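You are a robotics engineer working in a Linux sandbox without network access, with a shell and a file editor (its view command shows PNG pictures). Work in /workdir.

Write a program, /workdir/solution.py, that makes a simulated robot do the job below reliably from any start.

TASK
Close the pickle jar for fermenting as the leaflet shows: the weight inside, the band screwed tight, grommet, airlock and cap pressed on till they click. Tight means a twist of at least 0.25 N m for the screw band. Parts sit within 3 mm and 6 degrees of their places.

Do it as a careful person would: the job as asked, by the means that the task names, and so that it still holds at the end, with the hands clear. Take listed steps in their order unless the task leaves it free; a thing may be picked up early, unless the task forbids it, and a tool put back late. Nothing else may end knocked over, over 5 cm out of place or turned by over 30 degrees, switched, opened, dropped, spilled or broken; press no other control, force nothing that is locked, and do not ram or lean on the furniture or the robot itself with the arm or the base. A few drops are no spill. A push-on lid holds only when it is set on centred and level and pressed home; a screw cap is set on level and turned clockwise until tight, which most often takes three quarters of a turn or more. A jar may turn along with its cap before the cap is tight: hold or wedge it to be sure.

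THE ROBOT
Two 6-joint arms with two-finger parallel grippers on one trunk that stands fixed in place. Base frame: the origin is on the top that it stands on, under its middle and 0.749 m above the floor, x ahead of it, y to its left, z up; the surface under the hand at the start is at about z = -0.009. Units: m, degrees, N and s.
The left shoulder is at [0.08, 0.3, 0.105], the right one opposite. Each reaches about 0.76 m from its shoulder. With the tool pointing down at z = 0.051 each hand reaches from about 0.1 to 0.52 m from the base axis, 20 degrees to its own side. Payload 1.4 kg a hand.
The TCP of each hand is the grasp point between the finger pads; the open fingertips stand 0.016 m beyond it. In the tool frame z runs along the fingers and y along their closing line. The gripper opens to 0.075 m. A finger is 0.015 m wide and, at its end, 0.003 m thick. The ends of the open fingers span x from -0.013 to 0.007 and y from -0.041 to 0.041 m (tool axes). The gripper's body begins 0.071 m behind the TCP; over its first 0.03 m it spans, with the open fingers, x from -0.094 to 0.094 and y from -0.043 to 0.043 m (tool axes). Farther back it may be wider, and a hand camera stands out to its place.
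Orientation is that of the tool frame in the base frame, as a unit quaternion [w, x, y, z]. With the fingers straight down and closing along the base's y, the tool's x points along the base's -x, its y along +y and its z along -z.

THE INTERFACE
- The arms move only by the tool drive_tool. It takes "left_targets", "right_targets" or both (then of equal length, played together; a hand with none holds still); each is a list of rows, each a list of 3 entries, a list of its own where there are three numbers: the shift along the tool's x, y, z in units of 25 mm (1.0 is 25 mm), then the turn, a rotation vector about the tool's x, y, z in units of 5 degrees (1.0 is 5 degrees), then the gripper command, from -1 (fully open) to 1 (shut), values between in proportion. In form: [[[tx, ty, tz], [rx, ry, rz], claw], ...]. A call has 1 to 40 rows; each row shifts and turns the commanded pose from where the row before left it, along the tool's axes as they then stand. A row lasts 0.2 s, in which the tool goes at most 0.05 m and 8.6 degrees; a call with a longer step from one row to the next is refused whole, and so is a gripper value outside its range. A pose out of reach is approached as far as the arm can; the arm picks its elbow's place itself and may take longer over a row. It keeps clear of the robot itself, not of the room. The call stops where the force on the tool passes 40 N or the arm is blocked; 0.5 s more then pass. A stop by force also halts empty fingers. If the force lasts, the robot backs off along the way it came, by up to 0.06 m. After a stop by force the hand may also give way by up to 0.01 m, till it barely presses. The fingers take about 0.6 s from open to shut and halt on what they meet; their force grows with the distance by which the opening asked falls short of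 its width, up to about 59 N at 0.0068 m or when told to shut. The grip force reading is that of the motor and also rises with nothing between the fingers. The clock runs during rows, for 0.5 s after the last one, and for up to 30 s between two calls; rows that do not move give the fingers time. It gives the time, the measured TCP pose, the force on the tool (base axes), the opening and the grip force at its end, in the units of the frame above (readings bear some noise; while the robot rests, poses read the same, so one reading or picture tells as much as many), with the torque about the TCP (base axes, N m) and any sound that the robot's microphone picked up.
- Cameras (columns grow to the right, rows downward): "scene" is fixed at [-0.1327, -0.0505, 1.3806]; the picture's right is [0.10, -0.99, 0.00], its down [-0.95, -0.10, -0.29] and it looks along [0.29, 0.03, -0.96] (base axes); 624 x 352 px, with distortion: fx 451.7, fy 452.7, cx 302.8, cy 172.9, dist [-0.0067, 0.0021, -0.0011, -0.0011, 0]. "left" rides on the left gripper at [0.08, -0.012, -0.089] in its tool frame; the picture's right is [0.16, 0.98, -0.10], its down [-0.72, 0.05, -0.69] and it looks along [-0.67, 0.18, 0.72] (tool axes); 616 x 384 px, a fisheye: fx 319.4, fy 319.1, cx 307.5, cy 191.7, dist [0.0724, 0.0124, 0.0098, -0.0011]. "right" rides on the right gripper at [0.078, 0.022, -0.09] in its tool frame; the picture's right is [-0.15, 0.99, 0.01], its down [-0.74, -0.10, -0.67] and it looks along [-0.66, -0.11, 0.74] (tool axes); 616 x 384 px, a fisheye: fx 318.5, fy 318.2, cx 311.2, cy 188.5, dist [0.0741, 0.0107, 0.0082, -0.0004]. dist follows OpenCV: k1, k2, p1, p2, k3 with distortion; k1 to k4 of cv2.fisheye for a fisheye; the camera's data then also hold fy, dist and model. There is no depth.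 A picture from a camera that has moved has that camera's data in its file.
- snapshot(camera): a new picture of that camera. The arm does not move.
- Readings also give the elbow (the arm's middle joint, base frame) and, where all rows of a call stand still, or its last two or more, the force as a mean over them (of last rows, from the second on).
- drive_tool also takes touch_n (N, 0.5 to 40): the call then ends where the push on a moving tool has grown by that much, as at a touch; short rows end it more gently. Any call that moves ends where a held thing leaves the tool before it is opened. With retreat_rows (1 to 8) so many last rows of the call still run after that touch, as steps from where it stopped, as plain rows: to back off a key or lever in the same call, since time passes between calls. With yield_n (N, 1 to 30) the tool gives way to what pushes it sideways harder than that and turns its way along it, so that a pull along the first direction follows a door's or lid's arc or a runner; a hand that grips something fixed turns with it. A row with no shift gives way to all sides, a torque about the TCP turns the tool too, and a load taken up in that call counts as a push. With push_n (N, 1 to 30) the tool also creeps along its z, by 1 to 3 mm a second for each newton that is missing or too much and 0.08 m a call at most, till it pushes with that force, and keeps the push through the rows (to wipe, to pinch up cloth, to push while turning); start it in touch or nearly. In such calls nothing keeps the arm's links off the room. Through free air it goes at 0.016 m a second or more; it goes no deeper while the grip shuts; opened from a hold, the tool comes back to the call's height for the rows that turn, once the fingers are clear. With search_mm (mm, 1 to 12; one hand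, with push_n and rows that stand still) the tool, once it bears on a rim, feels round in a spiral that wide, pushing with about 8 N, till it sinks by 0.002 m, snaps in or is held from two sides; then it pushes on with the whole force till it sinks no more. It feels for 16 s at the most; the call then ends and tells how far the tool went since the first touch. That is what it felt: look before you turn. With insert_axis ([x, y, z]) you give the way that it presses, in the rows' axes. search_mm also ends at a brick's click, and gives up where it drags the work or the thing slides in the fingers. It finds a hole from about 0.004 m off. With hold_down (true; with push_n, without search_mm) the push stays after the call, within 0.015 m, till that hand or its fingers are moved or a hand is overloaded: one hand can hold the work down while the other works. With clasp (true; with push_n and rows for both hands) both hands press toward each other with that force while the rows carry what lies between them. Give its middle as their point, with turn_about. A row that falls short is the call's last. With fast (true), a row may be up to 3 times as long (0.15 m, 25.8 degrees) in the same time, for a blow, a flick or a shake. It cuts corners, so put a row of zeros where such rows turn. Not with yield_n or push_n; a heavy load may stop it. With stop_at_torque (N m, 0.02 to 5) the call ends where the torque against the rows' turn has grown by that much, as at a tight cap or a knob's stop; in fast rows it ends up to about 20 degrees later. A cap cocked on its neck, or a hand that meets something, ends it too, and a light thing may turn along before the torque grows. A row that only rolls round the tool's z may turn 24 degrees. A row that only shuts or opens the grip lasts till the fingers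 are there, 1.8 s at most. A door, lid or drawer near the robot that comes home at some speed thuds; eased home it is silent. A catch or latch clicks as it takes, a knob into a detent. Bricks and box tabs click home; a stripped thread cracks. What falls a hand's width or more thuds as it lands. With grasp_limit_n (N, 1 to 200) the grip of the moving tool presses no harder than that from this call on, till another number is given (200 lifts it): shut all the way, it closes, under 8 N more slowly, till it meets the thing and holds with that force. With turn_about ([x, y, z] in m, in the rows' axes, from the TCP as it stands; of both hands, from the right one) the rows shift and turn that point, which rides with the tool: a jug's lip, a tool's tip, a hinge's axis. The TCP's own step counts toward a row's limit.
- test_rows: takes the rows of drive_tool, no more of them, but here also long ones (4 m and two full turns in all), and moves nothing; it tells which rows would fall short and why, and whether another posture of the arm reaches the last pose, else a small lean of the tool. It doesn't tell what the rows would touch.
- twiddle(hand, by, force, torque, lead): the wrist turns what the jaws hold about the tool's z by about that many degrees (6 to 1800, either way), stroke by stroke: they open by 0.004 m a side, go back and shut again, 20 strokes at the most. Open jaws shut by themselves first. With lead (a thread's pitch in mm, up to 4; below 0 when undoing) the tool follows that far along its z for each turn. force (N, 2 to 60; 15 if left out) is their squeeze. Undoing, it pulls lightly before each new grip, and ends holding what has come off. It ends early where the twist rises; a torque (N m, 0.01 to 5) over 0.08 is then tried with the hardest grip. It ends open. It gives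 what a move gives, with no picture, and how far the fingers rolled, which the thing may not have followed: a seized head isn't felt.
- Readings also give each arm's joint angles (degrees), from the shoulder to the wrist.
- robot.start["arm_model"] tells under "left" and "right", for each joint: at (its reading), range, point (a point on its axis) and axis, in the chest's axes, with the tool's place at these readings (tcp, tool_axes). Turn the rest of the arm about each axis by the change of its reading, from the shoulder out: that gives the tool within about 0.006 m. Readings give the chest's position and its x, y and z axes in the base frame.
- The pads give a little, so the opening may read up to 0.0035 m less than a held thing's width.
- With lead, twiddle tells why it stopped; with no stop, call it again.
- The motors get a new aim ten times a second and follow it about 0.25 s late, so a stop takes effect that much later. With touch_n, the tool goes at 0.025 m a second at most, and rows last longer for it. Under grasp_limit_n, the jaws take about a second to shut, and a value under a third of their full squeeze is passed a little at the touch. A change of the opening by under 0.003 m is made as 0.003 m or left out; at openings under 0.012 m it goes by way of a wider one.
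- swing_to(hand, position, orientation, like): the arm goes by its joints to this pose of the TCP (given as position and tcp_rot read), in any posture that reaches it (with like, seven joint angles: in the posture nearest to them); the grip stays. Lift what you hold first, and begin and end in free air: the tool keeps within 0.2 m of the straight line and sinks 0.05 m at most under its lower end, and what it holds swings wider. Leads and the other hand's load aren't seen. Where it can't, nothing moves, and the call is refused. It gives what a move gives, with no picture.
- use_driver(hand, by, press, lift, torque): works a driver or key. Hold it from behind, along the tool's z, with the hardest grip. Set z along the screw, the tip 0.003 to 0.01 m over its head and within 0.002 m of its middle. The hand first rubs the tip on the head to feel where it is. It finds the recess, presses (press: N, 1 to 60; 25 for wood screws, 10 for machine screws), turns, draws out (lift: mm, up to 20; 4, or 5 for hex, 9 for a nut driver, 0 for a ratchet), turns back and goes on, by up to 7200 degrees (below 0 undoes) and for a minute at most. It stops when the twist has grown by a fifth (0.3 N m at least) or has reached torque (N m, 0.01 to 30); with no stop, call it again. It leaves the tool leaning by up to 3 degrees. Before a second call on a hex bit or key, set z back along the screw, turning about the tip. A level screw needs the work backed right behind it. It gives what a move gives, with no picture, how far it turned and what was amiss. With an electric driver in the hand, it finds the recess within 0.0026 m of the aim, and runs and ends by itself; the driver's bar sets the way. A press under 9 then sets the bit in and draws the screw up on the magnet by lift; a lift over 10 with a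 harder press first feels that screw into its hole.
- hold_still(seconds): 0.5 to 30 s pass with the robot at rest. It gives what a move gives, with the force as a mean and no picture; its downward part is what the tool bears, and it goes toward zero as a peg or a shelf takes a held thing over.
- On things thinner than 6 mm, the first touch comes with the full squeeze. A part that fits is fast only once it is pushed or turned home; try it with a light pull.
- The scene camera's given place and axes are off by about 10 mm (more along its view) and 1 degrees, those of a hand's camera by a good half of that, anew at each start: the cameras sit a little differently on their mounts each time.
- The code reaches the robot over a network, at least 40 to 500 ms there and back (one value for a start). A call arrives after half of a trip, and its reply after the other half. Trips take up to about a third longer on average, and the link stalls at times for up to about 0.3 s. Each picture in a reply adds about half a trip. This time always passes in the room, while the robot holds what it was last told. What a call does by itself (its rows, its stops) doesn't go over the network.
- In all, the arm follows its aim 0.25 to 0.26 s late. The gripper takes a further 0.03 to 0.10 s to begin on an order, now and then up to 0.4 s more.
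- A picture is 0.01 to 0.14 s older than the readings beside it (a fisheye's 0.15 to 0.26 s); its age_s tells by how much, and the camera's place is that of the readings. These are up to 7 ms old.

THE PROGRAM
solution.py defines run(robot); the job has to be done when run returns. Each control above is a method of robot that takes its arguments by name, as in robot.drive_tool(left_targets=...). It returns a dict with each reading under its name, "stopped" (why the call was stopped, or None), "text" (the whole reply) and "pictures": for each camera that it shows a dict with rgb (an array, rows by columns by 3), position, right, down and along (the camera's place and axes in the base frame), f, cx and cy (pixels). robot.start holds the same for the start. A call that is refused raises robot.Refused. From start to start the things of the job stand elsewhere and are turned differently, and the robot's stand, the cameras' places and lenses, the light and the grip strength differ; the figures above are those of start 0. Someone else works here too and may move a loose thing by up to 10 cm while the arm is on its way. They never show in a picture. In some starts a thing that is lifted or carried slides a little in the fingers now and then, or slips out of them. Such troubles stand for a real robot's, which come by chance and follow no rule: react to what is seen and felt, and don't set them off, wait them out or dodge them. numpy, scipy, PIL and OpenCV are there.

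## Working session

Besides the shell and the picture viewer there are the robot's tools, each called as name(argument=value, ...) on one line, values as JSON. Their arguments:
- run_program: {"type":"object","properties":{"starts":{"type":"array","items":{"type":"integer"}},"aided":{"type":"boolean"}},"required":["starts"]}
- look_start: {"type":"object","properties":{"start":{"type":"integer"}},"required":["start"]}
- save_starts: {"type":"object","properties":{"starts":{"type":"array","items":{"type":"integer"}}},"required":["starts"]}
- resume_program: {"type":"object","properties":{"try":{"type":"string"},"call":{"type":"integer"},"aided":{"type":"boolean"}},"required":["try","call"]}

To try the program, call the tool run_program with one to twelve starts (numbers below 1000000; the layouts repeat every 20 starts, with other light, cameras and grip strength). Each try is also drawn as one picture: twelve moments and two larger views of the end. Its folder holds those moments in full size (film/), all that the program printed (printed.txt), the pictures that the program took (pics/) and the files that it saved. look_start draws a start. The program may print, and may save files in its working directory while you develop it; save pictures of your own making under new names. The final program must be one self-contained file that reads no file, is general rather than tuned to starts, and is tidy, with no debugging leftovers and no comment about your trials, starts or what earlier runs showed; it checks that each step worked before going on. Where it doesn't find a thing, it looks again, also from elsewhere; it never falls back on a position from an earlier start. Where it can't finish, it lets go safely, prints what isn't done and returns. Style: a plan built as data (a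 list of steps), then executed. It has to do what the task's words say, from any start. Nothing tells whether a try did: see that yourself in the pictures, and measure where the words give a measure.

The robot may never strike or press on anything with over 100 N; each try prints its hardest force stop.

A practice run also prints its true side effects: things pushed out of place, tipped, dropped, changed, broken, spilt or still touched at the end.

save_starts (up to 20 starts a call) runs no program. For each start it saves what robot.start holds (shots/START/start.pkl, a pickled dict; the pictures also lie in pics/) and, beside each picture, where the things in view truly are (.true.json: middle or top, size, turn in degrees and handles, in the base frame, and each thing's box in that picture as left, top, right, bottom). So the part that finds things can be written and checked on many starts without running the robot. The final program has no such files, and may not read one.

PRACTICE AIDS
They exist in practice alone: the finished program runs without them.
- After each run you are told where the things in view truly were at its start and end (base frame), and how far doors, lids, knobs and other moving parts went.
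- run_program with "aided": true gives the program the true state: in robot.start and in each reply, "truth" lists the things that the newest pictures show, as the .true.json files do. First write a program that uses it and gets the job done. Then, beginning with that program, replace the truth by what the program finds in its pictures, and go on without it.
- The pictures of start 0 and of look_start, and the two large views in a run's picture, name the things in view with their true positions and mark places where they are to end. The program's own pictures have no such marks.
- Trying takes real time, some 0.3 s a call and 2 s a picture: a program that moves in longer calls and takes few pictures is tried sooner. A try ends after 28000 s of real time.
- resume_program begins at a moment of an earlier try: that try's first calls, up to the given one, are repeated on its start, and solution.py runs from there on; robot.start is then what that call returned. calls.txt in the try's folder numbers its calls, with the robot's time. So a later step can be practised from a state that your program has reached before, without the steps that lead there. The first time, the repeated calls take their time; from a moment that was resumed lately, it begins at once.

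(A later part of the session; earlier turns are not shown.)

View /workdir/v/a.png

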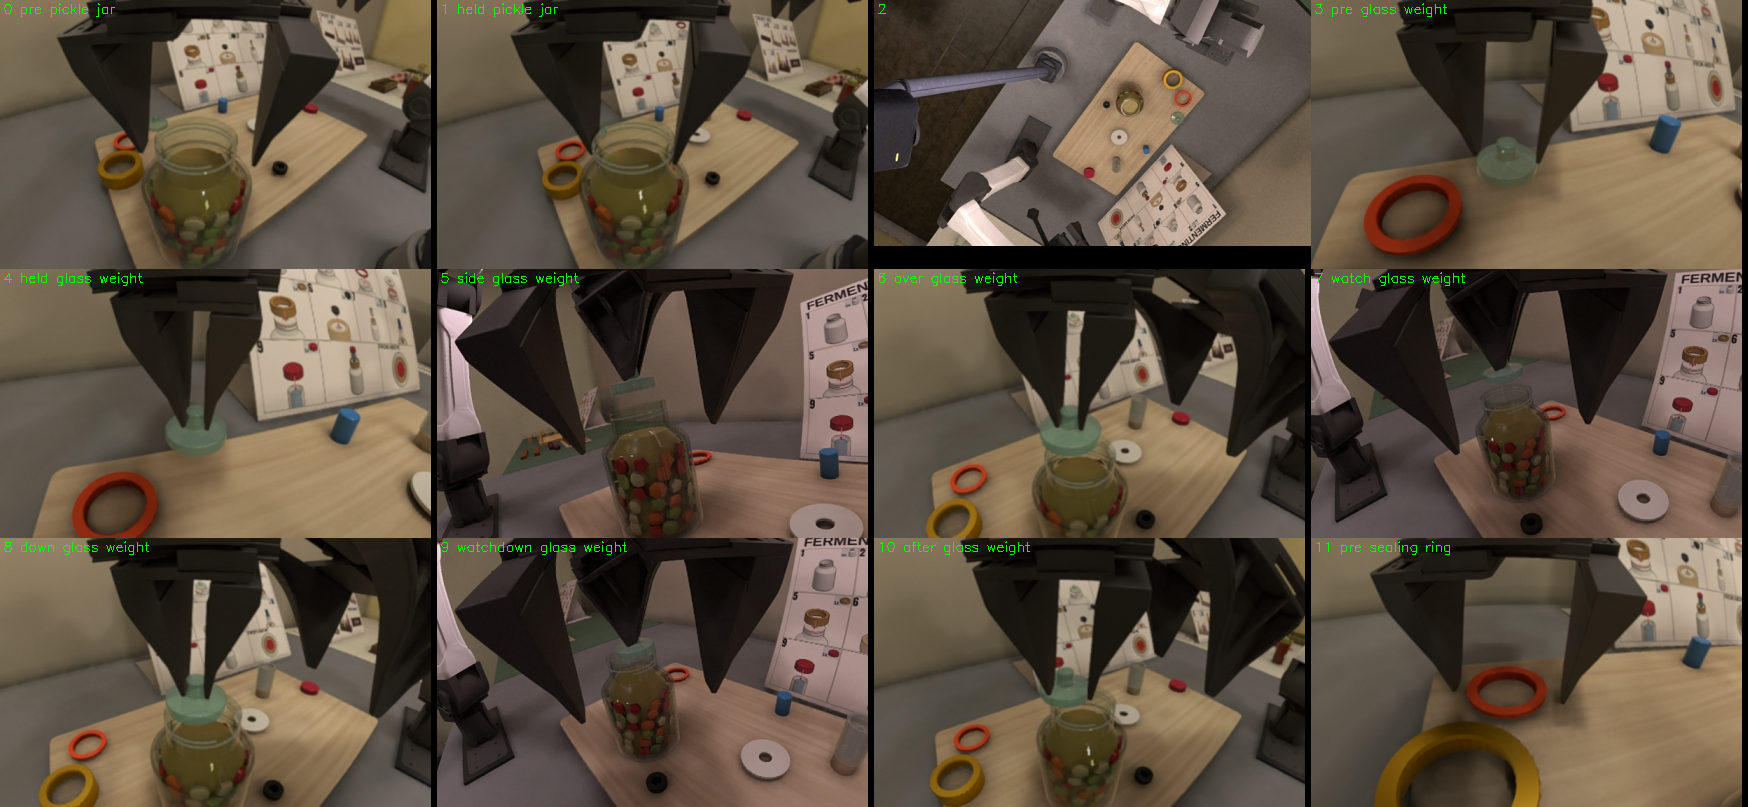

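```bash
cd /workdir && ls -la . dev runs && cat dev/kin.py dev/cam.py dev/base0.py
```

```text
.:
total 48
drwxr-xr-x  8 agent agent  4096 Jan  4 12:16 .
drwxr-xr-x 22 root  root   4096 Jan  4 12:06 ..
drwxr-xr-x  2 agent agent  4096 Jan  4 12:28 dev
drwxr-xr-x  2 agent agent  4096 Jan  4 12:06 pics
drwxr-xr-x 11 agent agent  4096 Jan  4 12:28 runs
drwxr-xr-x 42 agent agent  4096 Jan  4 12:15 shots
-rw-r--r--  1 agent agent 14012 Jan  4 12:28 solution.py
drwxr-xr-x  3 agent agent  4096 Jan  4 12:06 start0
drwxr-xr-x  2 agent agent  4096 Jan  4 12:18 v

dev:
total 292
drwxr-xr-x 2 agent agent   4096 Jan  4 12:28 .
drwxr-xr-x 8 agent agent   4096 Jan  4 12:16 ..
-rw-r--r-- 1 agent agent   4041 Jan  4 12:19 base0.py
-rw-r--r-- 1 agent agent   1457 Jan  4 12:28 cal.py
-rw-r--r-- 1 agent agent   1871 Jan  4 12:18 cam.py
-rw-r--r-- 1 agent agent   2001 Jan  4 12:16 e1.py
-rw-r--r-- 1 agent agent   2203 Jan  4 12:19 e2.py
-rw-r--r-- 1 agent agent   6252 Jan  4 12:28 e3.py
-rw-r--r-- 1 agent agent   4195 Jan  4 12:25 fing.pkl
-rw-r--r-- 1 agent agent   4195 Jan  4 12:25 fing2.pkl
-rw-r--r-- 1 agent agent   9633 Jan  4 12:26 fit0.py
-rw-r--r-- 1 agent agent  21766 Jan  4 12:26 fits.pkl
-rw-r--r-- 1 agent agent   2262 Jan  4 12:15 kin.py
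-rw-r--r-- 1 agent agent 155906 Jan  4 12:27 poses.pkl
-rw-r--r-- 1 agent agent    643 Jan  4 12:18 sheet.py
-rw-r--r-- 1 agent agent    997 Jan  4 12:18 t_cam.py
-rw-r--r-- 1 agent agent   2087 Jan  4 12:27 t_err.py
-rw-r--r-- 1 agent agent   3278 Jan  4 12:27 t_err2.py
-rw-r--r-- 1 agent agent    838 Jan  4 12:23 t_fing.py
-rw-r--r-- 1 agent agent   2938 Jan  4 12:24 t_fing2.py
-rw-r--r-- 1 agent agent   3565 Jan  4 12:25 t_fing3.py
-rw-r--r-- 1 agent agent   1143 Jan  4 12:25 t_fit.py
-rw-r--r-- 1 agent agent   3526 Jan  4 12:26 t_pose.py
-rw-r--r-- 1 agent agent    522 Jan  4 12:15 t_reach.py
-rw-r--r-- 1 agent agent    981 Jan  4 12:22 t_zoom.py

runs:
total 44
drwxr-xr-x 11 agent agent 4096 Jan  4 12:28 .
drwxr-xr-x  8 agent agent 4096 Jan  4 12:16 ..
drwxr-xr-x  4 agent agent 4096 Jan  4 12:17 003_start0
drwxr-xr-x  4 agent agent 4096 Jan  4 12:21 004_start0
drwxr-xr-x  4 agent agent 4096 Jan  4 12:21 004_start1
drwxr-xr-x  4 agent agent 4096 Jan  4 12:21 004_start10
drwxr-xr-x  4 agent agent 4096 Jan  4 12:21 004_start2
drwxr-xr-x  4 agent agent 4096 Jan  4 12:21 004_start3
drwxr-xr-x  4 agent agent 4096 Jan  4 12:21 004_start8
drwxr-xr-x  4 agent agent 4096 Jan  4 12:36 005_start1
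drwxr-xr-x  4 agent agent 4096 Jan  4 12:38 005_start3
import numpy as np, cv2
from scipy.spatial.transform import Rotation as Rot

def rotv(v):
    return cv2.Rodrigues(np.asarray(v, float).reshape(3, 1))[0]
def logr(R):
    return Rot.from_matrix(R).as_rotvec()
def quat_R(q):
    return Rot.from_quat([q[1], q[2], q[3], q[0]]).as_matrix()
def R_quat(R):
    x, y, z, w = Rot.from_matrix(R).as_quat()
    return [float(w), float(x), float(y), float(z)]
def unit(v):
    v = np.asarray(v, float)
    return v / (np.linalg.norm(v) + 1e-12)
DOWN = np.diag([-1.0, 1.0, -1.0])
def hand_R(yaw, pitch=0.0, roll=0.0):
    """yaw: heading of the fingers' front, pitch: lean of the fingers to the front (deg)."""
    return rotv([0, 0, np.radians(yaw)]) @ rotv([0, -np.radians(pitch), 0]) @ DOWN @ rotv([0, 0, np.radians(roll)])

class Kin:
    J = [0, 1, 3, 4, 5, 6]
    def __init__(self, model, chest):
        J = self.J
        self.at = np.radians(model['at'])[J]
        self.lim = np.radians(model['range'])[J]
        self.pt = np.array(model['point'])[J] + chest
        self.ax = np.array([unit(a) for a in np.array(model['axis'])[J]])
        self.tcp = np.array(model['tcp']) + chest
        u, _, vt = np.linalg.svd(np.array(model['tool_axes']).T)
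        self.R = u @ vt
    def fk(self, q, full=False):
        R, t = np.eye(3), np.zeros(3)
        P, A = [], []
        for i in range(6):
            P.append(R @ self.pt[i] + t); A.append(R @ self.ax[i])
            Ri = rotv(self.ax[i] * (q[i] - self.at[i]))
            t = t + R @ (self.pt[i] - Ri @ self.pt[i]); R = R @ Ri
        if full:
            return R @ self.tcp + t, R @ self.R, np.array(P), np.array(A)
        return R @ self.tcp + t, R @ self.R
    def ik(self, p, R, q0=None, margin=0.0):
        q = (self.at if q0 is None else q0).copy()
        m = np.radians(margin)
        for _ in range(60):
            pp, RR, P, A = self.fk(q, True)
            e = np.r_[p - pp, 0.2 * logr(R @ RR.T)]
            if np.linalg.norm(e) < 1e-4:
                return q
            Jm = np.vstack([np.cross(A, pp - P).T, 0.2 * A.T])
            dq = np.linalg.solve(Jm.T @ Jm + 1e-5 * np.eye(6), Jm.T @ e)
            dq *= min(1, 0.4 / np.abs(dq).max())
            q = np.clip(q + dq, self.lim[:, 0] + m, self.lim[:, 1] - m)
        return None
class Cam:
    def __init__(self, pic):
        self.rgb = np.asarray(pic['rgb'])
        self.p = np.array(pic['position'], float)
        u, _, vt = np.linalg.svd(np.array([pic['right'], pic['down'], pic['along']], float).T)
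        self.R = u @ vt
        self.f = np.array([pic['f'], pic.get('fy', pic['f'])], float)
        self.c = np.array([pic['cx'], pic['cy']], float)
        self.d = np.array(pic.get('dist', np.zeros(5)), float)
        self.fish = pic.get('model') == 'fisheye'
        self.K = np.array([[self.f[0], 0, self.c[0]], [0, self.f[1], self.c[1]], [0, 0, 1]])
    def pix(self, X):
        X = np.asarray(X, float); d = self.d
        if self.fish:
            r = np.hypot(X[..., 0], X[..., 1]) + 1e-12
            t = np.arctan2(r, X[..., 2]); t2 = np.minimum(t * t, 2.5)
            s = t * (1 + t2 * (d[0] + t2 * (d[1] + t2 * (d[2] + t2 * d[3])))) / r
            return X[..., :2] * s[..., None] * self.f + self.c
        z = np.maximum(X[..., 2], 1e-3)
        x, y = X[..., 0] / z, X[..., 1] / z
        r2 = x * x + y * y
        s = 1 + r2 * (d[0] + r2 * (d[1] + r2 * d[4]))
        return np.stack([x * s + 2 * d[2] * x * y + d[3] * (r2 + 2 * x * x), y * s + d[2] * (r2 + 2 * y * y) + 2 * d[3] * x * y], -1) * self.f + self.c
    def proj(self, P):
        return self.pix((np.asarray(P, float) - self.p) @ self.R)
    def local_ray(self, uv):
        uv = np.asarray(uv, float)
        f = cv2.fisheye.undistortPoints if self.fish else cv2.undistortPoints
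        n = f(uv.reshape(-1, 1, 2), self.K, self.d).reshape(-1, 2)
        v = np.c_[n, np.ones(len(n))]
        return (v / np.linalg.norm(v, axis=1)[:, None]).reshape(uv.shape[:-1] + (3,))
    def ray(self, uv):
        return self.local_ray(uv) @ self.R.T
    def at_z(self, uv, z):
        d = self.ray(uv)
        return self.p + d * ((z - self.p[2]) / d[..., 2])[..., None]
import pickle, time
LOG = []
LAST = {}
def hd(az):
    return np.array([np.cos(np.radians(az)), np.sin(np.radians(az)), 0.0])
UP = np.array([0, 0, 1.0])
class Arm:
    def __init__(self, robot, side):
        self.r, self.side = robot, side
        self.s = 1 if side == 'left' else -1
        self.k = Kin(robot.start['arm_model'][side], np.array(robot.start['chest position']))
        self.read(robot.start)
        self.cp, self.cR = self.p.copy(), self.R.copy()
        self.claw = -1.0
        self.base = np.r_[self.k.pt[0][:2], 0]
    def read(self, res):
        s = self.side
        LAST.update({k: v for k, v in res.items() if k not in ('pictures', 'text')})
        self.p = np.array(res[s + '_position']); self.R = quat_R(res[s + '_tcp_rot'])
        self.q = np.radians(res[s + '_joint angles'])[Kin.J]
        self.f = np.array(res[s + '_force']); self.w = res[s + '_gripper_width']
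        self.m = np.array(res[s + '_moment'])
    def follow(self, poses, quiet=False, **kw):
        for i in range(0, len(poses), 40):
            rows = []
            for p, R in poses[i:i + 40]:
                rows.append([(self.cR.T @ (p - self.cp) / 0.025).tolist(), (np.degrees(logr(self.cR.T @ R)) / 5).tolist(), self.claw])
                self.cp, self.cR = p, R
            res = self.r.drive_tool(**{self.side + '_targets': rows}, **kw)
            self.read(res)
            extra = {k: v for k, v in res.items() if not (k.startswith('left_') or k.startswith('right_') or k.startswith('chest') or 'allow' in k or k in ('text', 'truth', 'pictures', 'time_s')) and v}
            if not quiet or extra:
                print(self.side, 'go', p.round(3), 'err', ((self.p - p) * 1e3).round(1), np.degrees(logr(self.R @ R.T)).round(1), 'F', self.f, 'M', self.m, 'w', self.w, res[self.side + '_gripper_force'], 't', res['time_s'], extra or '')
            if res['stopped'] or np.linalg.norm(self.p - p) > 0.012:
                self.cp, self.cR = self.p.copy(), self.R.copy()
                break
        return res
    def line(self, p, R, step=0.04, n=None):
        p = np.array(p, float)
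        rv = logr(self.cR.T @ R)
        n = n or max(1, int(np.ceil(max(np.linalg.norm(p - self.cp) / step, np.degrees(np.linalg.norm(rv)) / 8))))
        return [(self.cp + (p - self.cp) * i / n, self.cR @ rotv(rv * i / n)) for i in range(1, n + 1)]
    def go(self, p, R, step=0.04, n=None, **kw):
        return self.follow(self.line(p, R, step, n), **kw)
    def seed(self, p):
        q = self.k.at.copy(); q[0] = np.radians(self.az(p)) * self.k.ax[0][2]; q[5] = 0
        return q
    def ik(self, p, R, margin=2):
        return self.k.ik(np.array(p, float), R, self.seed(p), margin)
    def goq(self, q, **kw):
        q0 = self.k.ik(self.cp, self.cR, self.q)
        q0 = self.q if q0 is None else q0
        n = 2
        while True:
            P = [(self.cp, self.cR)] + [self.k.fk(q0 + (q - q0) * i / n) for i in range(1, n + 1)]
            if all(np.linalg.norm(a[0] - b[0]) < 0.045 and np.linalg.norm(logr(a[1].T @ b[1])) < 0.145 for a, b in zip(P, P[1:])):
                return self.follow(P[1:], **kw)
            n += 2
    def goj(self, p, R, **kw):
        q = self.ik(p, R)
        if q is None:
            print('no ik', p); return None
        return self.goq(q, **kw)
    def grip(self, w, **kw):
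        self.claw = float(np.clip(1 - 2 * w / 0.075, -1, 1))
        return self.follow([(self.cp, self.cR)] * 2, **kw)
    def az(self, p):
        return np.degrees(np.arctan2(p[1] - self.base[1], p[0] - self.base[0]))
    def park(self, az):
        return self.goj(self.base + 0.22 * hd(az) + 0.27 * UP, hand_R(az, 35))
    def rise(self):
        az = self.az(self.p)
        self.go(self.p * [1, 1, 0] + 0.22 * UP - 0.02 * hd(az), hand_R(az, 25))
def snap(robot, cam, tag=''):
    res = robot.snapshot(camera=cam)
    res['tag'] = tag; res['cam'] = cam; res['read'] = {k: v for k, v in LAST.items() if k != 'truth'}
    LOG.append(res)
    return res
def dump():
    pickle.dump(LOG, open('log.pkl', 'wb'))
```

```bash
cd /workdir && cat dev/e3.py && head -c 1500 dev/cal.py && cat dev/fit0.py
```

```text
_log = open('log.txt', 'w')
def print(*a):
    _log.write(' '.join(str(x) for x in a) + '\n'); _log.flush()
class TArm(Arm):
    def corr(self, q):
        x = np.array(CAL[(tuple(self.r.start['left_position']), self.side)])
        p0, R0 = self.k.fk(q); p1, R1 = self.k.fk(q + np.radians(x[:6]))
        B = rotv(np.radians([x[6], x[7], 0])); o = self.k.pt[0]
        return p0, R0, B @ (p1 - o) + o + x[8:11] / 1e3, B @ R1
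    def toread(self, p, R):
        pr, Rr = np.array(p, float), R
        for _ in range(3):
            q = self.ik(pr, Rr, -15)
            p0, R0, p1, R1 = self.corr(q)
            pr = pr + p - p1; Rr = R @ R1.T @ Rr
        return pr, Rr
    def true(self):
        p0, R0, p1, R1 = self.corr(self.q)
        return self.p + p1 - p0, R1 @ R0.T @ self.R
    def tgo(self, p, R, fine=False, **kw):
        pr, Rr = self.toread(p, R)
        res = self.go(pr, Rr, **kw)
        for i in range(3 if fine else 0):
            if np.linalg.norm(pr - self.p) < 0.0007: break
            res = self.go(self.cp + 0.8 * (pr - self.p), self.cR, quiet=True)
        return res
    def tgoj(self, p, R):
        return self.goj(*self.toread(p, R))
def run(robot):
    L, Rr = TArm(robot, 'left'), TArm(robot, 'right')
    T = {t['name']: t for t in robot.start['truth']}
    def upd(res):
        T.update({t['name']: t for t in res['truth']}); return res
    def show(name, res=None):
        if res: upd(res)
        t, j = T[name], T['pickle jar']
        print('   ##', name, 'rel', ((np.array(t['centre']) - j['centre']) * 1e3 - [0, 0, 62]).round(0), 'tilt', t['tilt'], 'yaw', t['yaw'], 'jar', j['centre'], j['tilt'], j['yaw'], {k: v for k, v in t.items() if k not in ('name', 'centre', 'size', 'yaw', 'tilt', 'foot_top_z')})
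    def tip(R): return R @ np.array([-0.001, 0, 0.016])
    def pick(A, name, h, pitch, w, force):
        t = T[name]; c = np.r_[t['centre'][:2], t['foot_top_z'][0]]; az = A.az(c); R = hand_R(az, pitch)
        p = c + h * UP - tip(R) + 0.001 * hd(az)
        print('=== pick', name, A.side)
        A.claw = 1 - 2 * w / 0.075
        A.tgoj(np.r_[p[:2], 0.21], hand_R(az, 27))
        A.tgo(p + 0.03 * UP, R); A.tgo(p + 0.008 * UP, R, True, step=0.01); A.tgo(p, R, True, step=0.004)
        snap(robot, A.side, 'pre ' + name)
        show(name, A.grip(0, grasp_limit_n=force))
        A.tgo(p + 0.03 * UP, R, step=0.01); show(name, snap(robot, A.side, 'held ' + name))
        if name != 'pickle jar': A.tgo(np.r_[p[:2], 0.21], hand_R(az, 27))
    try:
        for A in (L, Rr):
            A.rise(); A.park(A.s * 10)
        J = np.array([0.265, 0.035, 0])
        pick(L, 'pickle jar', 0.110, 15, 0.075, 40)
        R = hand_R(L.az(J), 15); z = T['pickling board']['foot_top_z'][0] + 0.015
        show('pickle jar', L.tgo(J + (z + 0.125) * UP - tip(R), R, step=0.01))
        for i in range(9):
            show('pickle jar', L.go(L.cp - 0.002 * UP, L.cR))
        L.grip(0.075); L.rise(); show('pickle jar', L.park(10)); show('pickle jar', snap(robot, 'scene'))
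        steps = [('glass weight', 0.014, 18, 0.04, 20, 0.0, 0.03, 0), ('sealing ring', 0.0045, 15, 0.072, 8, 0.0, 0.005, 0), ('vented lid', 0.005, 15, 0.072, 15, 0.003, 0.006, 0), ('screw band', 0.008, 12, 0.075, 40, 0.006, 0.015, 0),
                 ('grommet', 0.008, 20, 0.045, 20, 0.006, 0.006, 25), ('airlock', 0.045, 28, 0.06, 30, 0.014, 0.013, 25), ('airlock float', 0.022, 28, 0.045, 10, 0.06, 0.02, 0), ('airlock cap', 0.004, 25, 0.06, 25, 0.06, 0.009, 25)]
        for name, h, pitch, w, force, entry, depth, push in steps:
            A, B = (L, Rr) if T[name]['centre'][1] > 0.02 else (Rr, L)
            pick(A, name, h, pitch, w, force)
            j = T['pickle jar']; J = np.r_[j['centre'][:2], j['foot_top_z'][1]]
            az = A.az(J); R = hand_R(az, pitch); p = J + (entry + h) * UP - tip(R)
            A.tgoj(np.r_[(p - 0.06 * hd(az))[:2], 0.25], hand_R(az, 33))
            A.tgo(p + 0.025 * UP, hand_R(az, pitch + 5)); A.tgo(p + 0.012 * UP, R)
            bz = B.az(J)
            B.tgoj(J + (entry + 0.0) * UP - 0.085 * hd(bz), hand_R(bz, 45)); snap(robot, B.side, 'side ' + name)
            B.tgo(J + (entry + 0.035) * UP - 0.085 * hd(bz), hand_R(bz, 28))
            for i in range(4):
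                e = (np.array(j['centre']) - T[name]['centre']) * [1, 1, 0]
                if i and abs(e).max() < 0.0005: break
                show(name, A.go(A.cp + 0.8 * e - 0.006 * UP * (i == 0), A.cR))
            snap(robot, A.side, 'over ' + name); snap(robot, B.side, 'watch ' + name)
            for i in range(int((depth + 0.012) / 0.003)):
                show(name, A.go(A.cp - 0.003 * UP, A.cR))
                if A.f[2] > 9: break
            axis = (A.true()[1].T @ -UP).tolist()
            if push:
                show(name, A.go(A.cp, A.cR, n=10, push_n=push, search_mm=3, insert_axis=axis))
            snap(robot, A.side, 'down ' + name); snap(robot, B.side, 'watchdown ' + name)
            B.park(B.s * 10)
            if name == 'screw band':
                def turn(deg, **kw):
                    tp, tR = A.true(); c = A.cp + A.cR @ tR.T @ (np.array(T[name]['centre']) - tp); ax = A.cR @ tR.T @ UP
                    n = int(np.ceil(abs(deg) / 5)); Q = [rotv(ax * np.radians(deg) * i / n) for i in range(1, n + 1)]
                    show(name, A.follow([(c + q @ (A.cp - c), q @ A.cR) for q in Q], **kw))
                for k in range(9):
                    for i in range(3 if k else 1):
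                        turn(-20, push_n=8, insert_axis=axis, stop_at_torque=0.5)
                    A.grip(0.075)
                    j = T['pickle jar']; c = np.r_[j['centre'][:2], T[name]['foot_top_z'][0]]
                    for a in (-20, 0, 20, 35):
                        R = hand_R(az + a, pitch); A.tgo(c + h * UP - tip(R), R, a == 35, quiet=True)
                    show(name, A.grip(0))
            show(name, A.grip(min(A.w + 0.012, 0.075)))
            A.go(A.cp + 0.025 * UP, A.cR @ rotv([0, -0.08, 0]), step=0.01)
            A.tgo(J + (entry + 0.04) * UP - 0.035 * hd(az) + (0.03 * UP if name == 'airlock' else 0), hand_R(az, max(pitch, 20)))
            show(name, snap(robot, A.side, 'after ' + name))
            A.park(az); A.park(A.s * 10)
    finally:
        dump()
CAL={((0.3988, 0.2971, 0.1208), 'left'): [-0.358, 0.71, -0.305, 2.752, -1.52, -2.385, 0.199, -0.785, 9.072, 0.723, -3.04], ((0.3988, 0.2971, 0.1208), 'right'): [-0.412, 0.325, -0.43, 0.258, -2.317, 1.923, -0.456, -0.53, -0.549, -6.021, -0.276], ((0.3968, 0.2974, 0.132), 'left'): [0.134, 0.32, -0.844, -1.718, -0.165, -0.946, 0.327, -0.547, -11.909, 0.495, -2.039], ((0.3968, 0.2974, 0.132), 'right'): [-0.216, 1.035, -0.449, -0.753, -1.046, -0.085, -0.094, -0.932, -4.698, -2.405, -0.219], ((0.3986, 0.2972, 0.1315), 'left'): [0.072, 0.683, -0.09, 1.434, 0.414, 1.159, -0.072, -1.144, 4.762, -0.299, -3.424], ((0.3986, 0.2972, 0.1315), 'right'): [-0.022, 0.429, -0.138, 1.283, 0.439, -1.809, -0.164, -0.385, 2.993, 0.425, 0.859], ((0.3985, 0.2969, 0.1278), 'left'): [0.193, 0.332, -0.537, 1.911, -0.073, -1.416, 0.116, -0.385, 4.646, 1.602, -2.161], ((0.3985, 0.2969, 0.1278), 'right'): [0.559, 0.526, -0.627, 4.7, 2.631, 2.266, -0.081, -0.545, 15.503, 0.321, -3.476], ((0.3986, 0.2974, 0.1247), 'left'): [-0.249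, 0.859, 0.582, 1.148, -1.491, 0.189, 0.024, -1.413, 7.915, 2.344, -1.687], ((0.3986, 0.2974, 0.1247), 'right'): [0.547, 0.466, -0.313, 3.188, 2.521, -1.584, -0.138, -0.593, 10.807, 2.267, -1.147], ((0.3997, 0.2969, 0.1148), 'left'): [0.276, 1.121, -0.124, 4.008, 0.896, 0.219, -0.162, -1.633, 15.574, -0.185, -4.238], ((0.3997, 0.2969, 0.1148), 'right'): [-0.099, 1.308, -0.045, -0.371, -0.124, -0.374, -0.116, -1.535, -0.957, -1.357, 0.074]}
from kin import *
exec(open('cam.py').read())
UP=np.array([0,0,1.0])
def frame(a):
    a = unit(a)
    x = unit(np.cross([0, 1, 0] if abs(a[1]) < 0.9 else [1, 0, 0], a))
    return np.array([x, np.cross(a, x), a]).T
class Shape:
    def __init__(self, profile, rims, walls, clear=False):
        self.profile = np.array(profile, float); self.rims = np.array(rims, float); self.walls = np.array(walls, float).reshape(-1,4)
        self.solid = np.zeros((1400, 450), np.uint8)
        if not clear:
            cv2.fillPoly(self.solid, [np.round(self.profile * 10 + [0, 10]).astype(np.int32)], 1)
            self.solid = cv2.erode(self.solid, np.ones((3, 3), np.uint8))
    def hides(self, P, eye, c, a):
        d = eye - P; d /= np.linalg.norm(d, axis=1)[:, None]
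        X = (P - c)[:, None] + d[:, None] * np.arange(0.0004, 0.07, 0.0006)[:, None]
        z = X @ a; r = np.sqrt(np.maximum((X * X).sum(-1) - z * z, 0))
        return self.solid[np.clip(np.round(z * 1e4 + 10), 0, 1399).astype(int), np.minimum(np.round(r * 1e4), 449).astype(int)].any(1)
    def edges(self, cam, c, a, gap=3.0):
        F = frame(a); e = (cam.p - c) @ F * 1e3
        step = gap * np.linalg.norm(e - [0, 0, self.rims[0, 1]]) / cam.f[0]
        P, T, I = [], [], []
        for i, (r, z) in enumerate(self.rims):
            t = np.linspace(0, 2 * np.pi, int(np.clip(2 * np.pi * r / step, 12, 150)), endpoint=False)
            P.append(np.c_[r * np.cos(t), r * np.sin(t), z + 0 * t]); T.append(np.c_[-np.sin(t), np.cos(t), 0 * t]); I.append(i + 0 * t)
        for i, (r0, z0, r1, z1) in enumerate(self.walls):
            k = (r0 + (r1 - r0) * (e[2] - z0) / (z1 - z0)) / np.hypot(e[0], e[1])
            if abs(k) < 1:
                n = max(1, int(np.hypot(r1 - r0, z1 - z0) / step)); s = (np.arange(n) + 0.5)[:, None] / n
                for t in np.arctan2(e[1], e[0]) + np.arccos(k) * np.array([1, -1]):
                    A, B = np.array([r0 * np.cos(t), r0 * np.sin(t), z0]), np.array([r1 * np.cos(t), r1 * np.sin(t), z1])
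                    P.append(A + s * (B - A)); T.append(unit(B - A) + 0 * s); I.append(100 + i + 0 * s[:, 0])
        P, T, I = np.vstack(P) @ F.T / 1e3 + c, np.vstack(T) @ F.T, np.concatenate(I).astype(int)
        v = ~self.hides(P, cam.p, c, a)
        return P[v], T[v], I[v]
SH = {
 'ring': Shape([(19.5,0),(22,0),(22,5),(26.5,5),(26.5,8),(19.5,8)], [(26.5,8),(19.5,8),(26.5,5),(19.5,0),(22,0)], [(26.5,5,26.5,8),(22,0,22,5)]),
 'lid': Shape([(6.7,6),(16,6),(16,0),(18.5,0),(18.5,6),(26.7,6),(26.7,9),(6.7,9)], [(26.7,9),(6.7,9),(26.7,6),(6.7,6),(18.5,0)], [(26.7,6,26.7,9),(18.5,0,18.5,6)]),
 'band': Shape([(28,0),(30.7,0),(30.7,20),(22.5,20),(22.5,17.5),(28,17.5)], [(30.7,20),(22.5,20),(30.7,0),(28,0)], [(30.7,0,30.7,20)]),
 'grommet': Shape([(4.5,0),(6.5,0),(6.5,6),(10.7,6),(10.7,14),(4.5,14)], [(10.7,14),(10.7,6),(6.5,0),(4.5,14)], [(10.7,6,10.7,14),(6.5,0,6.5,6)]),
 'float': Shape([(0,0),(10.5,0),(10.5,30),(0,30)], [(10.5,30),(10.5,0)], [(10.5,0,10.5,30)]),
 'cap': Shape([(0,0),(19.5,0),(19.5,12),(0,12)], [(19.5,12),(19.5,0)], [(19.5,0,19.5,12)]),
 'weight': Shape([(0,0),(21.5,0),(21.5,10),(7,10),(7,23),(0,23)], [(21.5,10),(21.5,0),(7,23),(7,10)], [(21.5,0,21.5,10),(7,10,7,23)]),
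 'airlock': Shape([(0,13),(16,13),(16,59),(0,59)], [(16,59),(13.3,59),(16,13)], [(16,13,16,59)]),
 'jar': Shape([(0,0),(39,0),(39,80),(22.5,100),(0,100)], [(26,124),(23.5,124),(22.5,100)], [(26,106,26,124),(42,8,42,80),(39,80,22.5,100)]),
}
NAMES={'pickle jar':'jar','glass weight':'weight','sealing ring':'ring','vented lid':'lid','airlock float':'float','screw band':'band','grommet':'grommet','airlock':'airlock','airlock cap':'cap','pickling board':'board','pickling leaflet':'leaflet'}
def prep(cam):
    cam.im = cv2.GaussianBlur(cam.rgb.astype(np.float32), (0, 0), 0.6)
    return cam
def normals(cam, P, T):
    u = cam.proj(P); t = cam.proj(P + 1e-4 * T) - u
    t /= np.linalg.norm(t, axis=1)[:, None] + 1e-12
    return u, t, np.c_[-t[:, 1], t[:, 0]]
def measure(cam, P, T, reach):
    u, t, n = normals(cam, P, T)
    s = np.arange(-reach - 1.5, reach + 1.6, 0.5)
    prof = 0
    for k in (-1.5, 0, 1.5):
        X = (u[:, None] + k * t[:, None] + s[:, None] * n[:, None]).astype(np.float32)
        prof = prof + cv2.remap(cam.im, X[..., 0], X[..., 1], cv2.INTER_CUBIC, borderMode=cv2.BORDER_REPLICATE) / 3
    g = np.linalg.norm(prof[:, 2:] - prof[:, :-2], axis=2); s = s[2:-2]
    mid = g[:, 1:-1]
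    peak = (mid >= g[:, :-2]) & (mid > g[:, 2:])
    val = peak * mid / (mid + 10) * np.exp(-0.5 * (s / (0.7 * reach)) ** 2)
    j = val.argmax(1); i = np.arange(len(j))
    a, b, c = g[i, j], g[i, j + 1], g[i, j + 2]
    off = s[j] + 0.25 * np.clip((a - c) / np.minimum(a - 2 * b + c, -1e-6), -1, 1)
    h, w = cam.im.shape[:2]
    inside = (u > 3).all(1) & (u < [w - 4, h - 4]).all(1)
    return u, n, off, (val[i, j] > 0) * inside * b * b / (b * b + 25), inside
def draw(im, cam, P, col=(0, 255, 255), k=1):
    for u in cam.proj(P):
        if abs(u).max() < 2000: cv2.circle(im, tuple((((u + 0.5) * k - 0.5) * 16).astype(int)), 10, col, -1, cv2.LINE_AA, 4)
def board_edges(c, yaw, z, L=0.48, W=0.28):
    R = rotv([0, 0, np.radians(yaw)]); P, T = [], []
    for sg in (1, -1):
        for x in np.arange(-L / 2 + 0.02, L / 2 - 0.019, 0.008): P.append([x, sg * W / 2, 0]); T.append([-sg, 0, 0])
        for y in np.arange(-W / 2 + 0.02, W / 2 - 0.019, 0.008): P.append([sg * L / 2, y, 0]); T.append([0, sg, 0])
    return np.array(P) @ R.T + [c[0], c[1], z], np.array(T) @ R.T
def orient(cam):
    if not hasattr(cam, 'Z'):
        im = cv2.GaussianBlur(cam.rgb.astype(np.float32), (0, 0), 0.8)
        gx, gy = cv2.Sobel(im, cv2.CV_32F, 1, 0, scale=1 / 8), cv2.Sobel(im, cv2.CV_32F, 0, 1, scale=1 / 8)
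        xx, yy, xy = (gx * gx).sum(2), (gy * gy).sum(2), (gx * gy).sum(2)
        E = xx + yy
        cam.Z = np.dstack([xx - yy, 2 * xy]) / (cv2.dilate(E, np.ones((3, 3))) + 4 * np.median(E) + 2)[..., None]
    return cam.Z
def look_up(M, U):
    U = np.asarray(U, np.float32); sh = U.shape[:-1]
    U = U.reshape(-1, sh[-1], 2)
    out = np.concatenate([cv2.remap(M, U[i:i + 30000], None, cv2.INTER_LINEAR) for i in range(0, len(U), 30000)])
    return out.reshape(sh + M.shape[2:])
def support(cam, P, T):
    u, t, n = normals(cam, P, T)
    z = look_up(orient(cam), u)
    return z[:, 0] * (n[:, 0] ** 2 - n[:, 1] ** 2) + z[:, 1] * 2 * n[:, 0] * n[:, 1]
def search(cam, shape, c, a, side, depth, top=4):
    mid = c + a * shape.rims[0, 1] / 1e3
    D = np.linalg.norm(mid - cam.p); F = frame(mid - cam.p); px = D / cam.f[0]
    P, T, I = shape.edges(cam, c, a, 5); u, t, n = normals(cam, P, T)
    Z = cv2.GaussianBlur(orient(cam), (0, 0), 1.5)
    k = int(side / px / 2.5); dstep = min(2.5 * px * D / (shape.rims[:, 0].max() / 1e3), 0.05 * D); m = int(round(depth / dstep))
    G = np.stack(np.meshgrid(np.arange(-k, k + 1) * 2.5 * px, np.arange(-k, k + 1) * 2.5 * px, np.arange(-m, m + 1) * dstep, indexing='ij'), -1).reshape(-1, 3) @ F.T
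    z = look_up(Z, cam.proj(P + G[:, None]))
    sc = (z[..., 0] * (n[:, 0] ** 2 - n[:, 1] ** 2) + z[..., 1] * 2 * n[:, 0] * n[:, 1]).mean(1)
    out = []; U = cam.proj(mid + G)
    for _ in range(top):
        j = sc.argmax(); out.append(c + G[j]); sc[np.linalg.norm(U - U[j], axis=1) < 4] = -1
    return out
def refine(cam, shape, c, a, tilt=4.0, depth=0.01):
    a0, c0 = a.copy(), c.copy()
    for reach in (4, 4, 3, 2, 2, 2):
        P, T, I = shape.edges(cam, c, a); u, n, off, wt, ins = measure(cam, P, T, reach)
        wt = wt / (1 + (off / (0.3 * reach)) ** 2) / 0.7 ** 2
        F = frame(a)
        D = [np.eye(3)[k] + 0 * P for k in range(3)] + [np.cross(F[:, k], P - c) for k in range(2)]
        J = np.array([((cam.proj(P + 1e-5 * d) - u) * n).sum(1) / 1e-5 for d in D]).T
        pr = 1 / np.r_[[depth] * 3, [np.radians(tilt)] * 2] ** 2
        H = J.T @ (J * wt[:, None]) + np.diag(pr)
        dx = np.linalg.solve(H, J.T @ (wt * off) + pr * np.r_[c0 - c, np.cross(a, a0) @ F[:, :2]])
        c = c + dx[:3]; a = rotv(F[:, :2] @ dx[3:]) @ a
    P, T, I = shape.edges(cam, c, a)
    return c, a, support(cam, P, T).mean()
def find(cam, shape, c, a, side=0.02, depth=0.012, tilt=4.0):
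    return max((refine(cam, shape, g, a, tilt) for g in search(cam, shape, c, a, side, depth)), key=lambda r: r[2])
def crop(cam, P, size=310, marks=True):
    U = cam.proj(P); u = (U.max(0) + U.min(0)) / 2; k = size / (np.ptp(U, axis=0).max() + 24)
    M = np.array([[-k, 0, size / 2 + k * u[0]], [0, -k, size / 2 + k * u[1]]])
    im = cv2.warpAffine(cam.rgb, M, (size, size), flags=cv2.INTER_CUBIC)
    im = (255 * (im / max(np.percentile(im, 99.5),1)).clip(0, 1) ** 0.7).astype(np.uint8)
    if marks:
        for p in U @ M[:, :2].T + M[:, 2]: cv2.circle(im, tuple((p * 16).astype(int)), 8, (0, 0, 255), -1, cv2.LINE_AA, 4)
    return im
def finger_mask(cam, p, R, w):
    m = np.zeros(cam.rgb.shape[:2], np.uint8)
    F = np.array([(6.5,0,17),(-8,0,16),(6,3.2,16),(-8,3,16),(8,0,-11),(6,7.7,-11),(-31,0,-11),(-31,7.7,-11),(11,0,-49),(7,24,-49),(-64,0,-49),(-64,24,-49),(14,0,-66),(14,28,-66),(-70,0,-66),(-70,28,-66)],float)
    def fill(V):
        s = np.linspace(0, 1, 5)[:, None, None, None]
        Q = (V[:, None] * s + V[None] * (1 - s)).reshape(-1, 3)
        cv2.fillConvexPoly(m, cv2.convexHull(cam.proj(Q / 1e3 @ R.T + p).astype(np.int32)), 1)
    for sg in (1, -1):
        W = F * [1, sg, 1] + [0, sg * w * 500, 0]
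        for i in (0, 4, 8): fill(W[i:i + 8])
    fill(np.array([(x, y * (w * 500 + 28), z) for x in (-90, 20) for y in (-1, 1) for z in (-62, -100)]))
    return cv2.dilate(m, np.ones((7, 7))).astype(np.float32)
```

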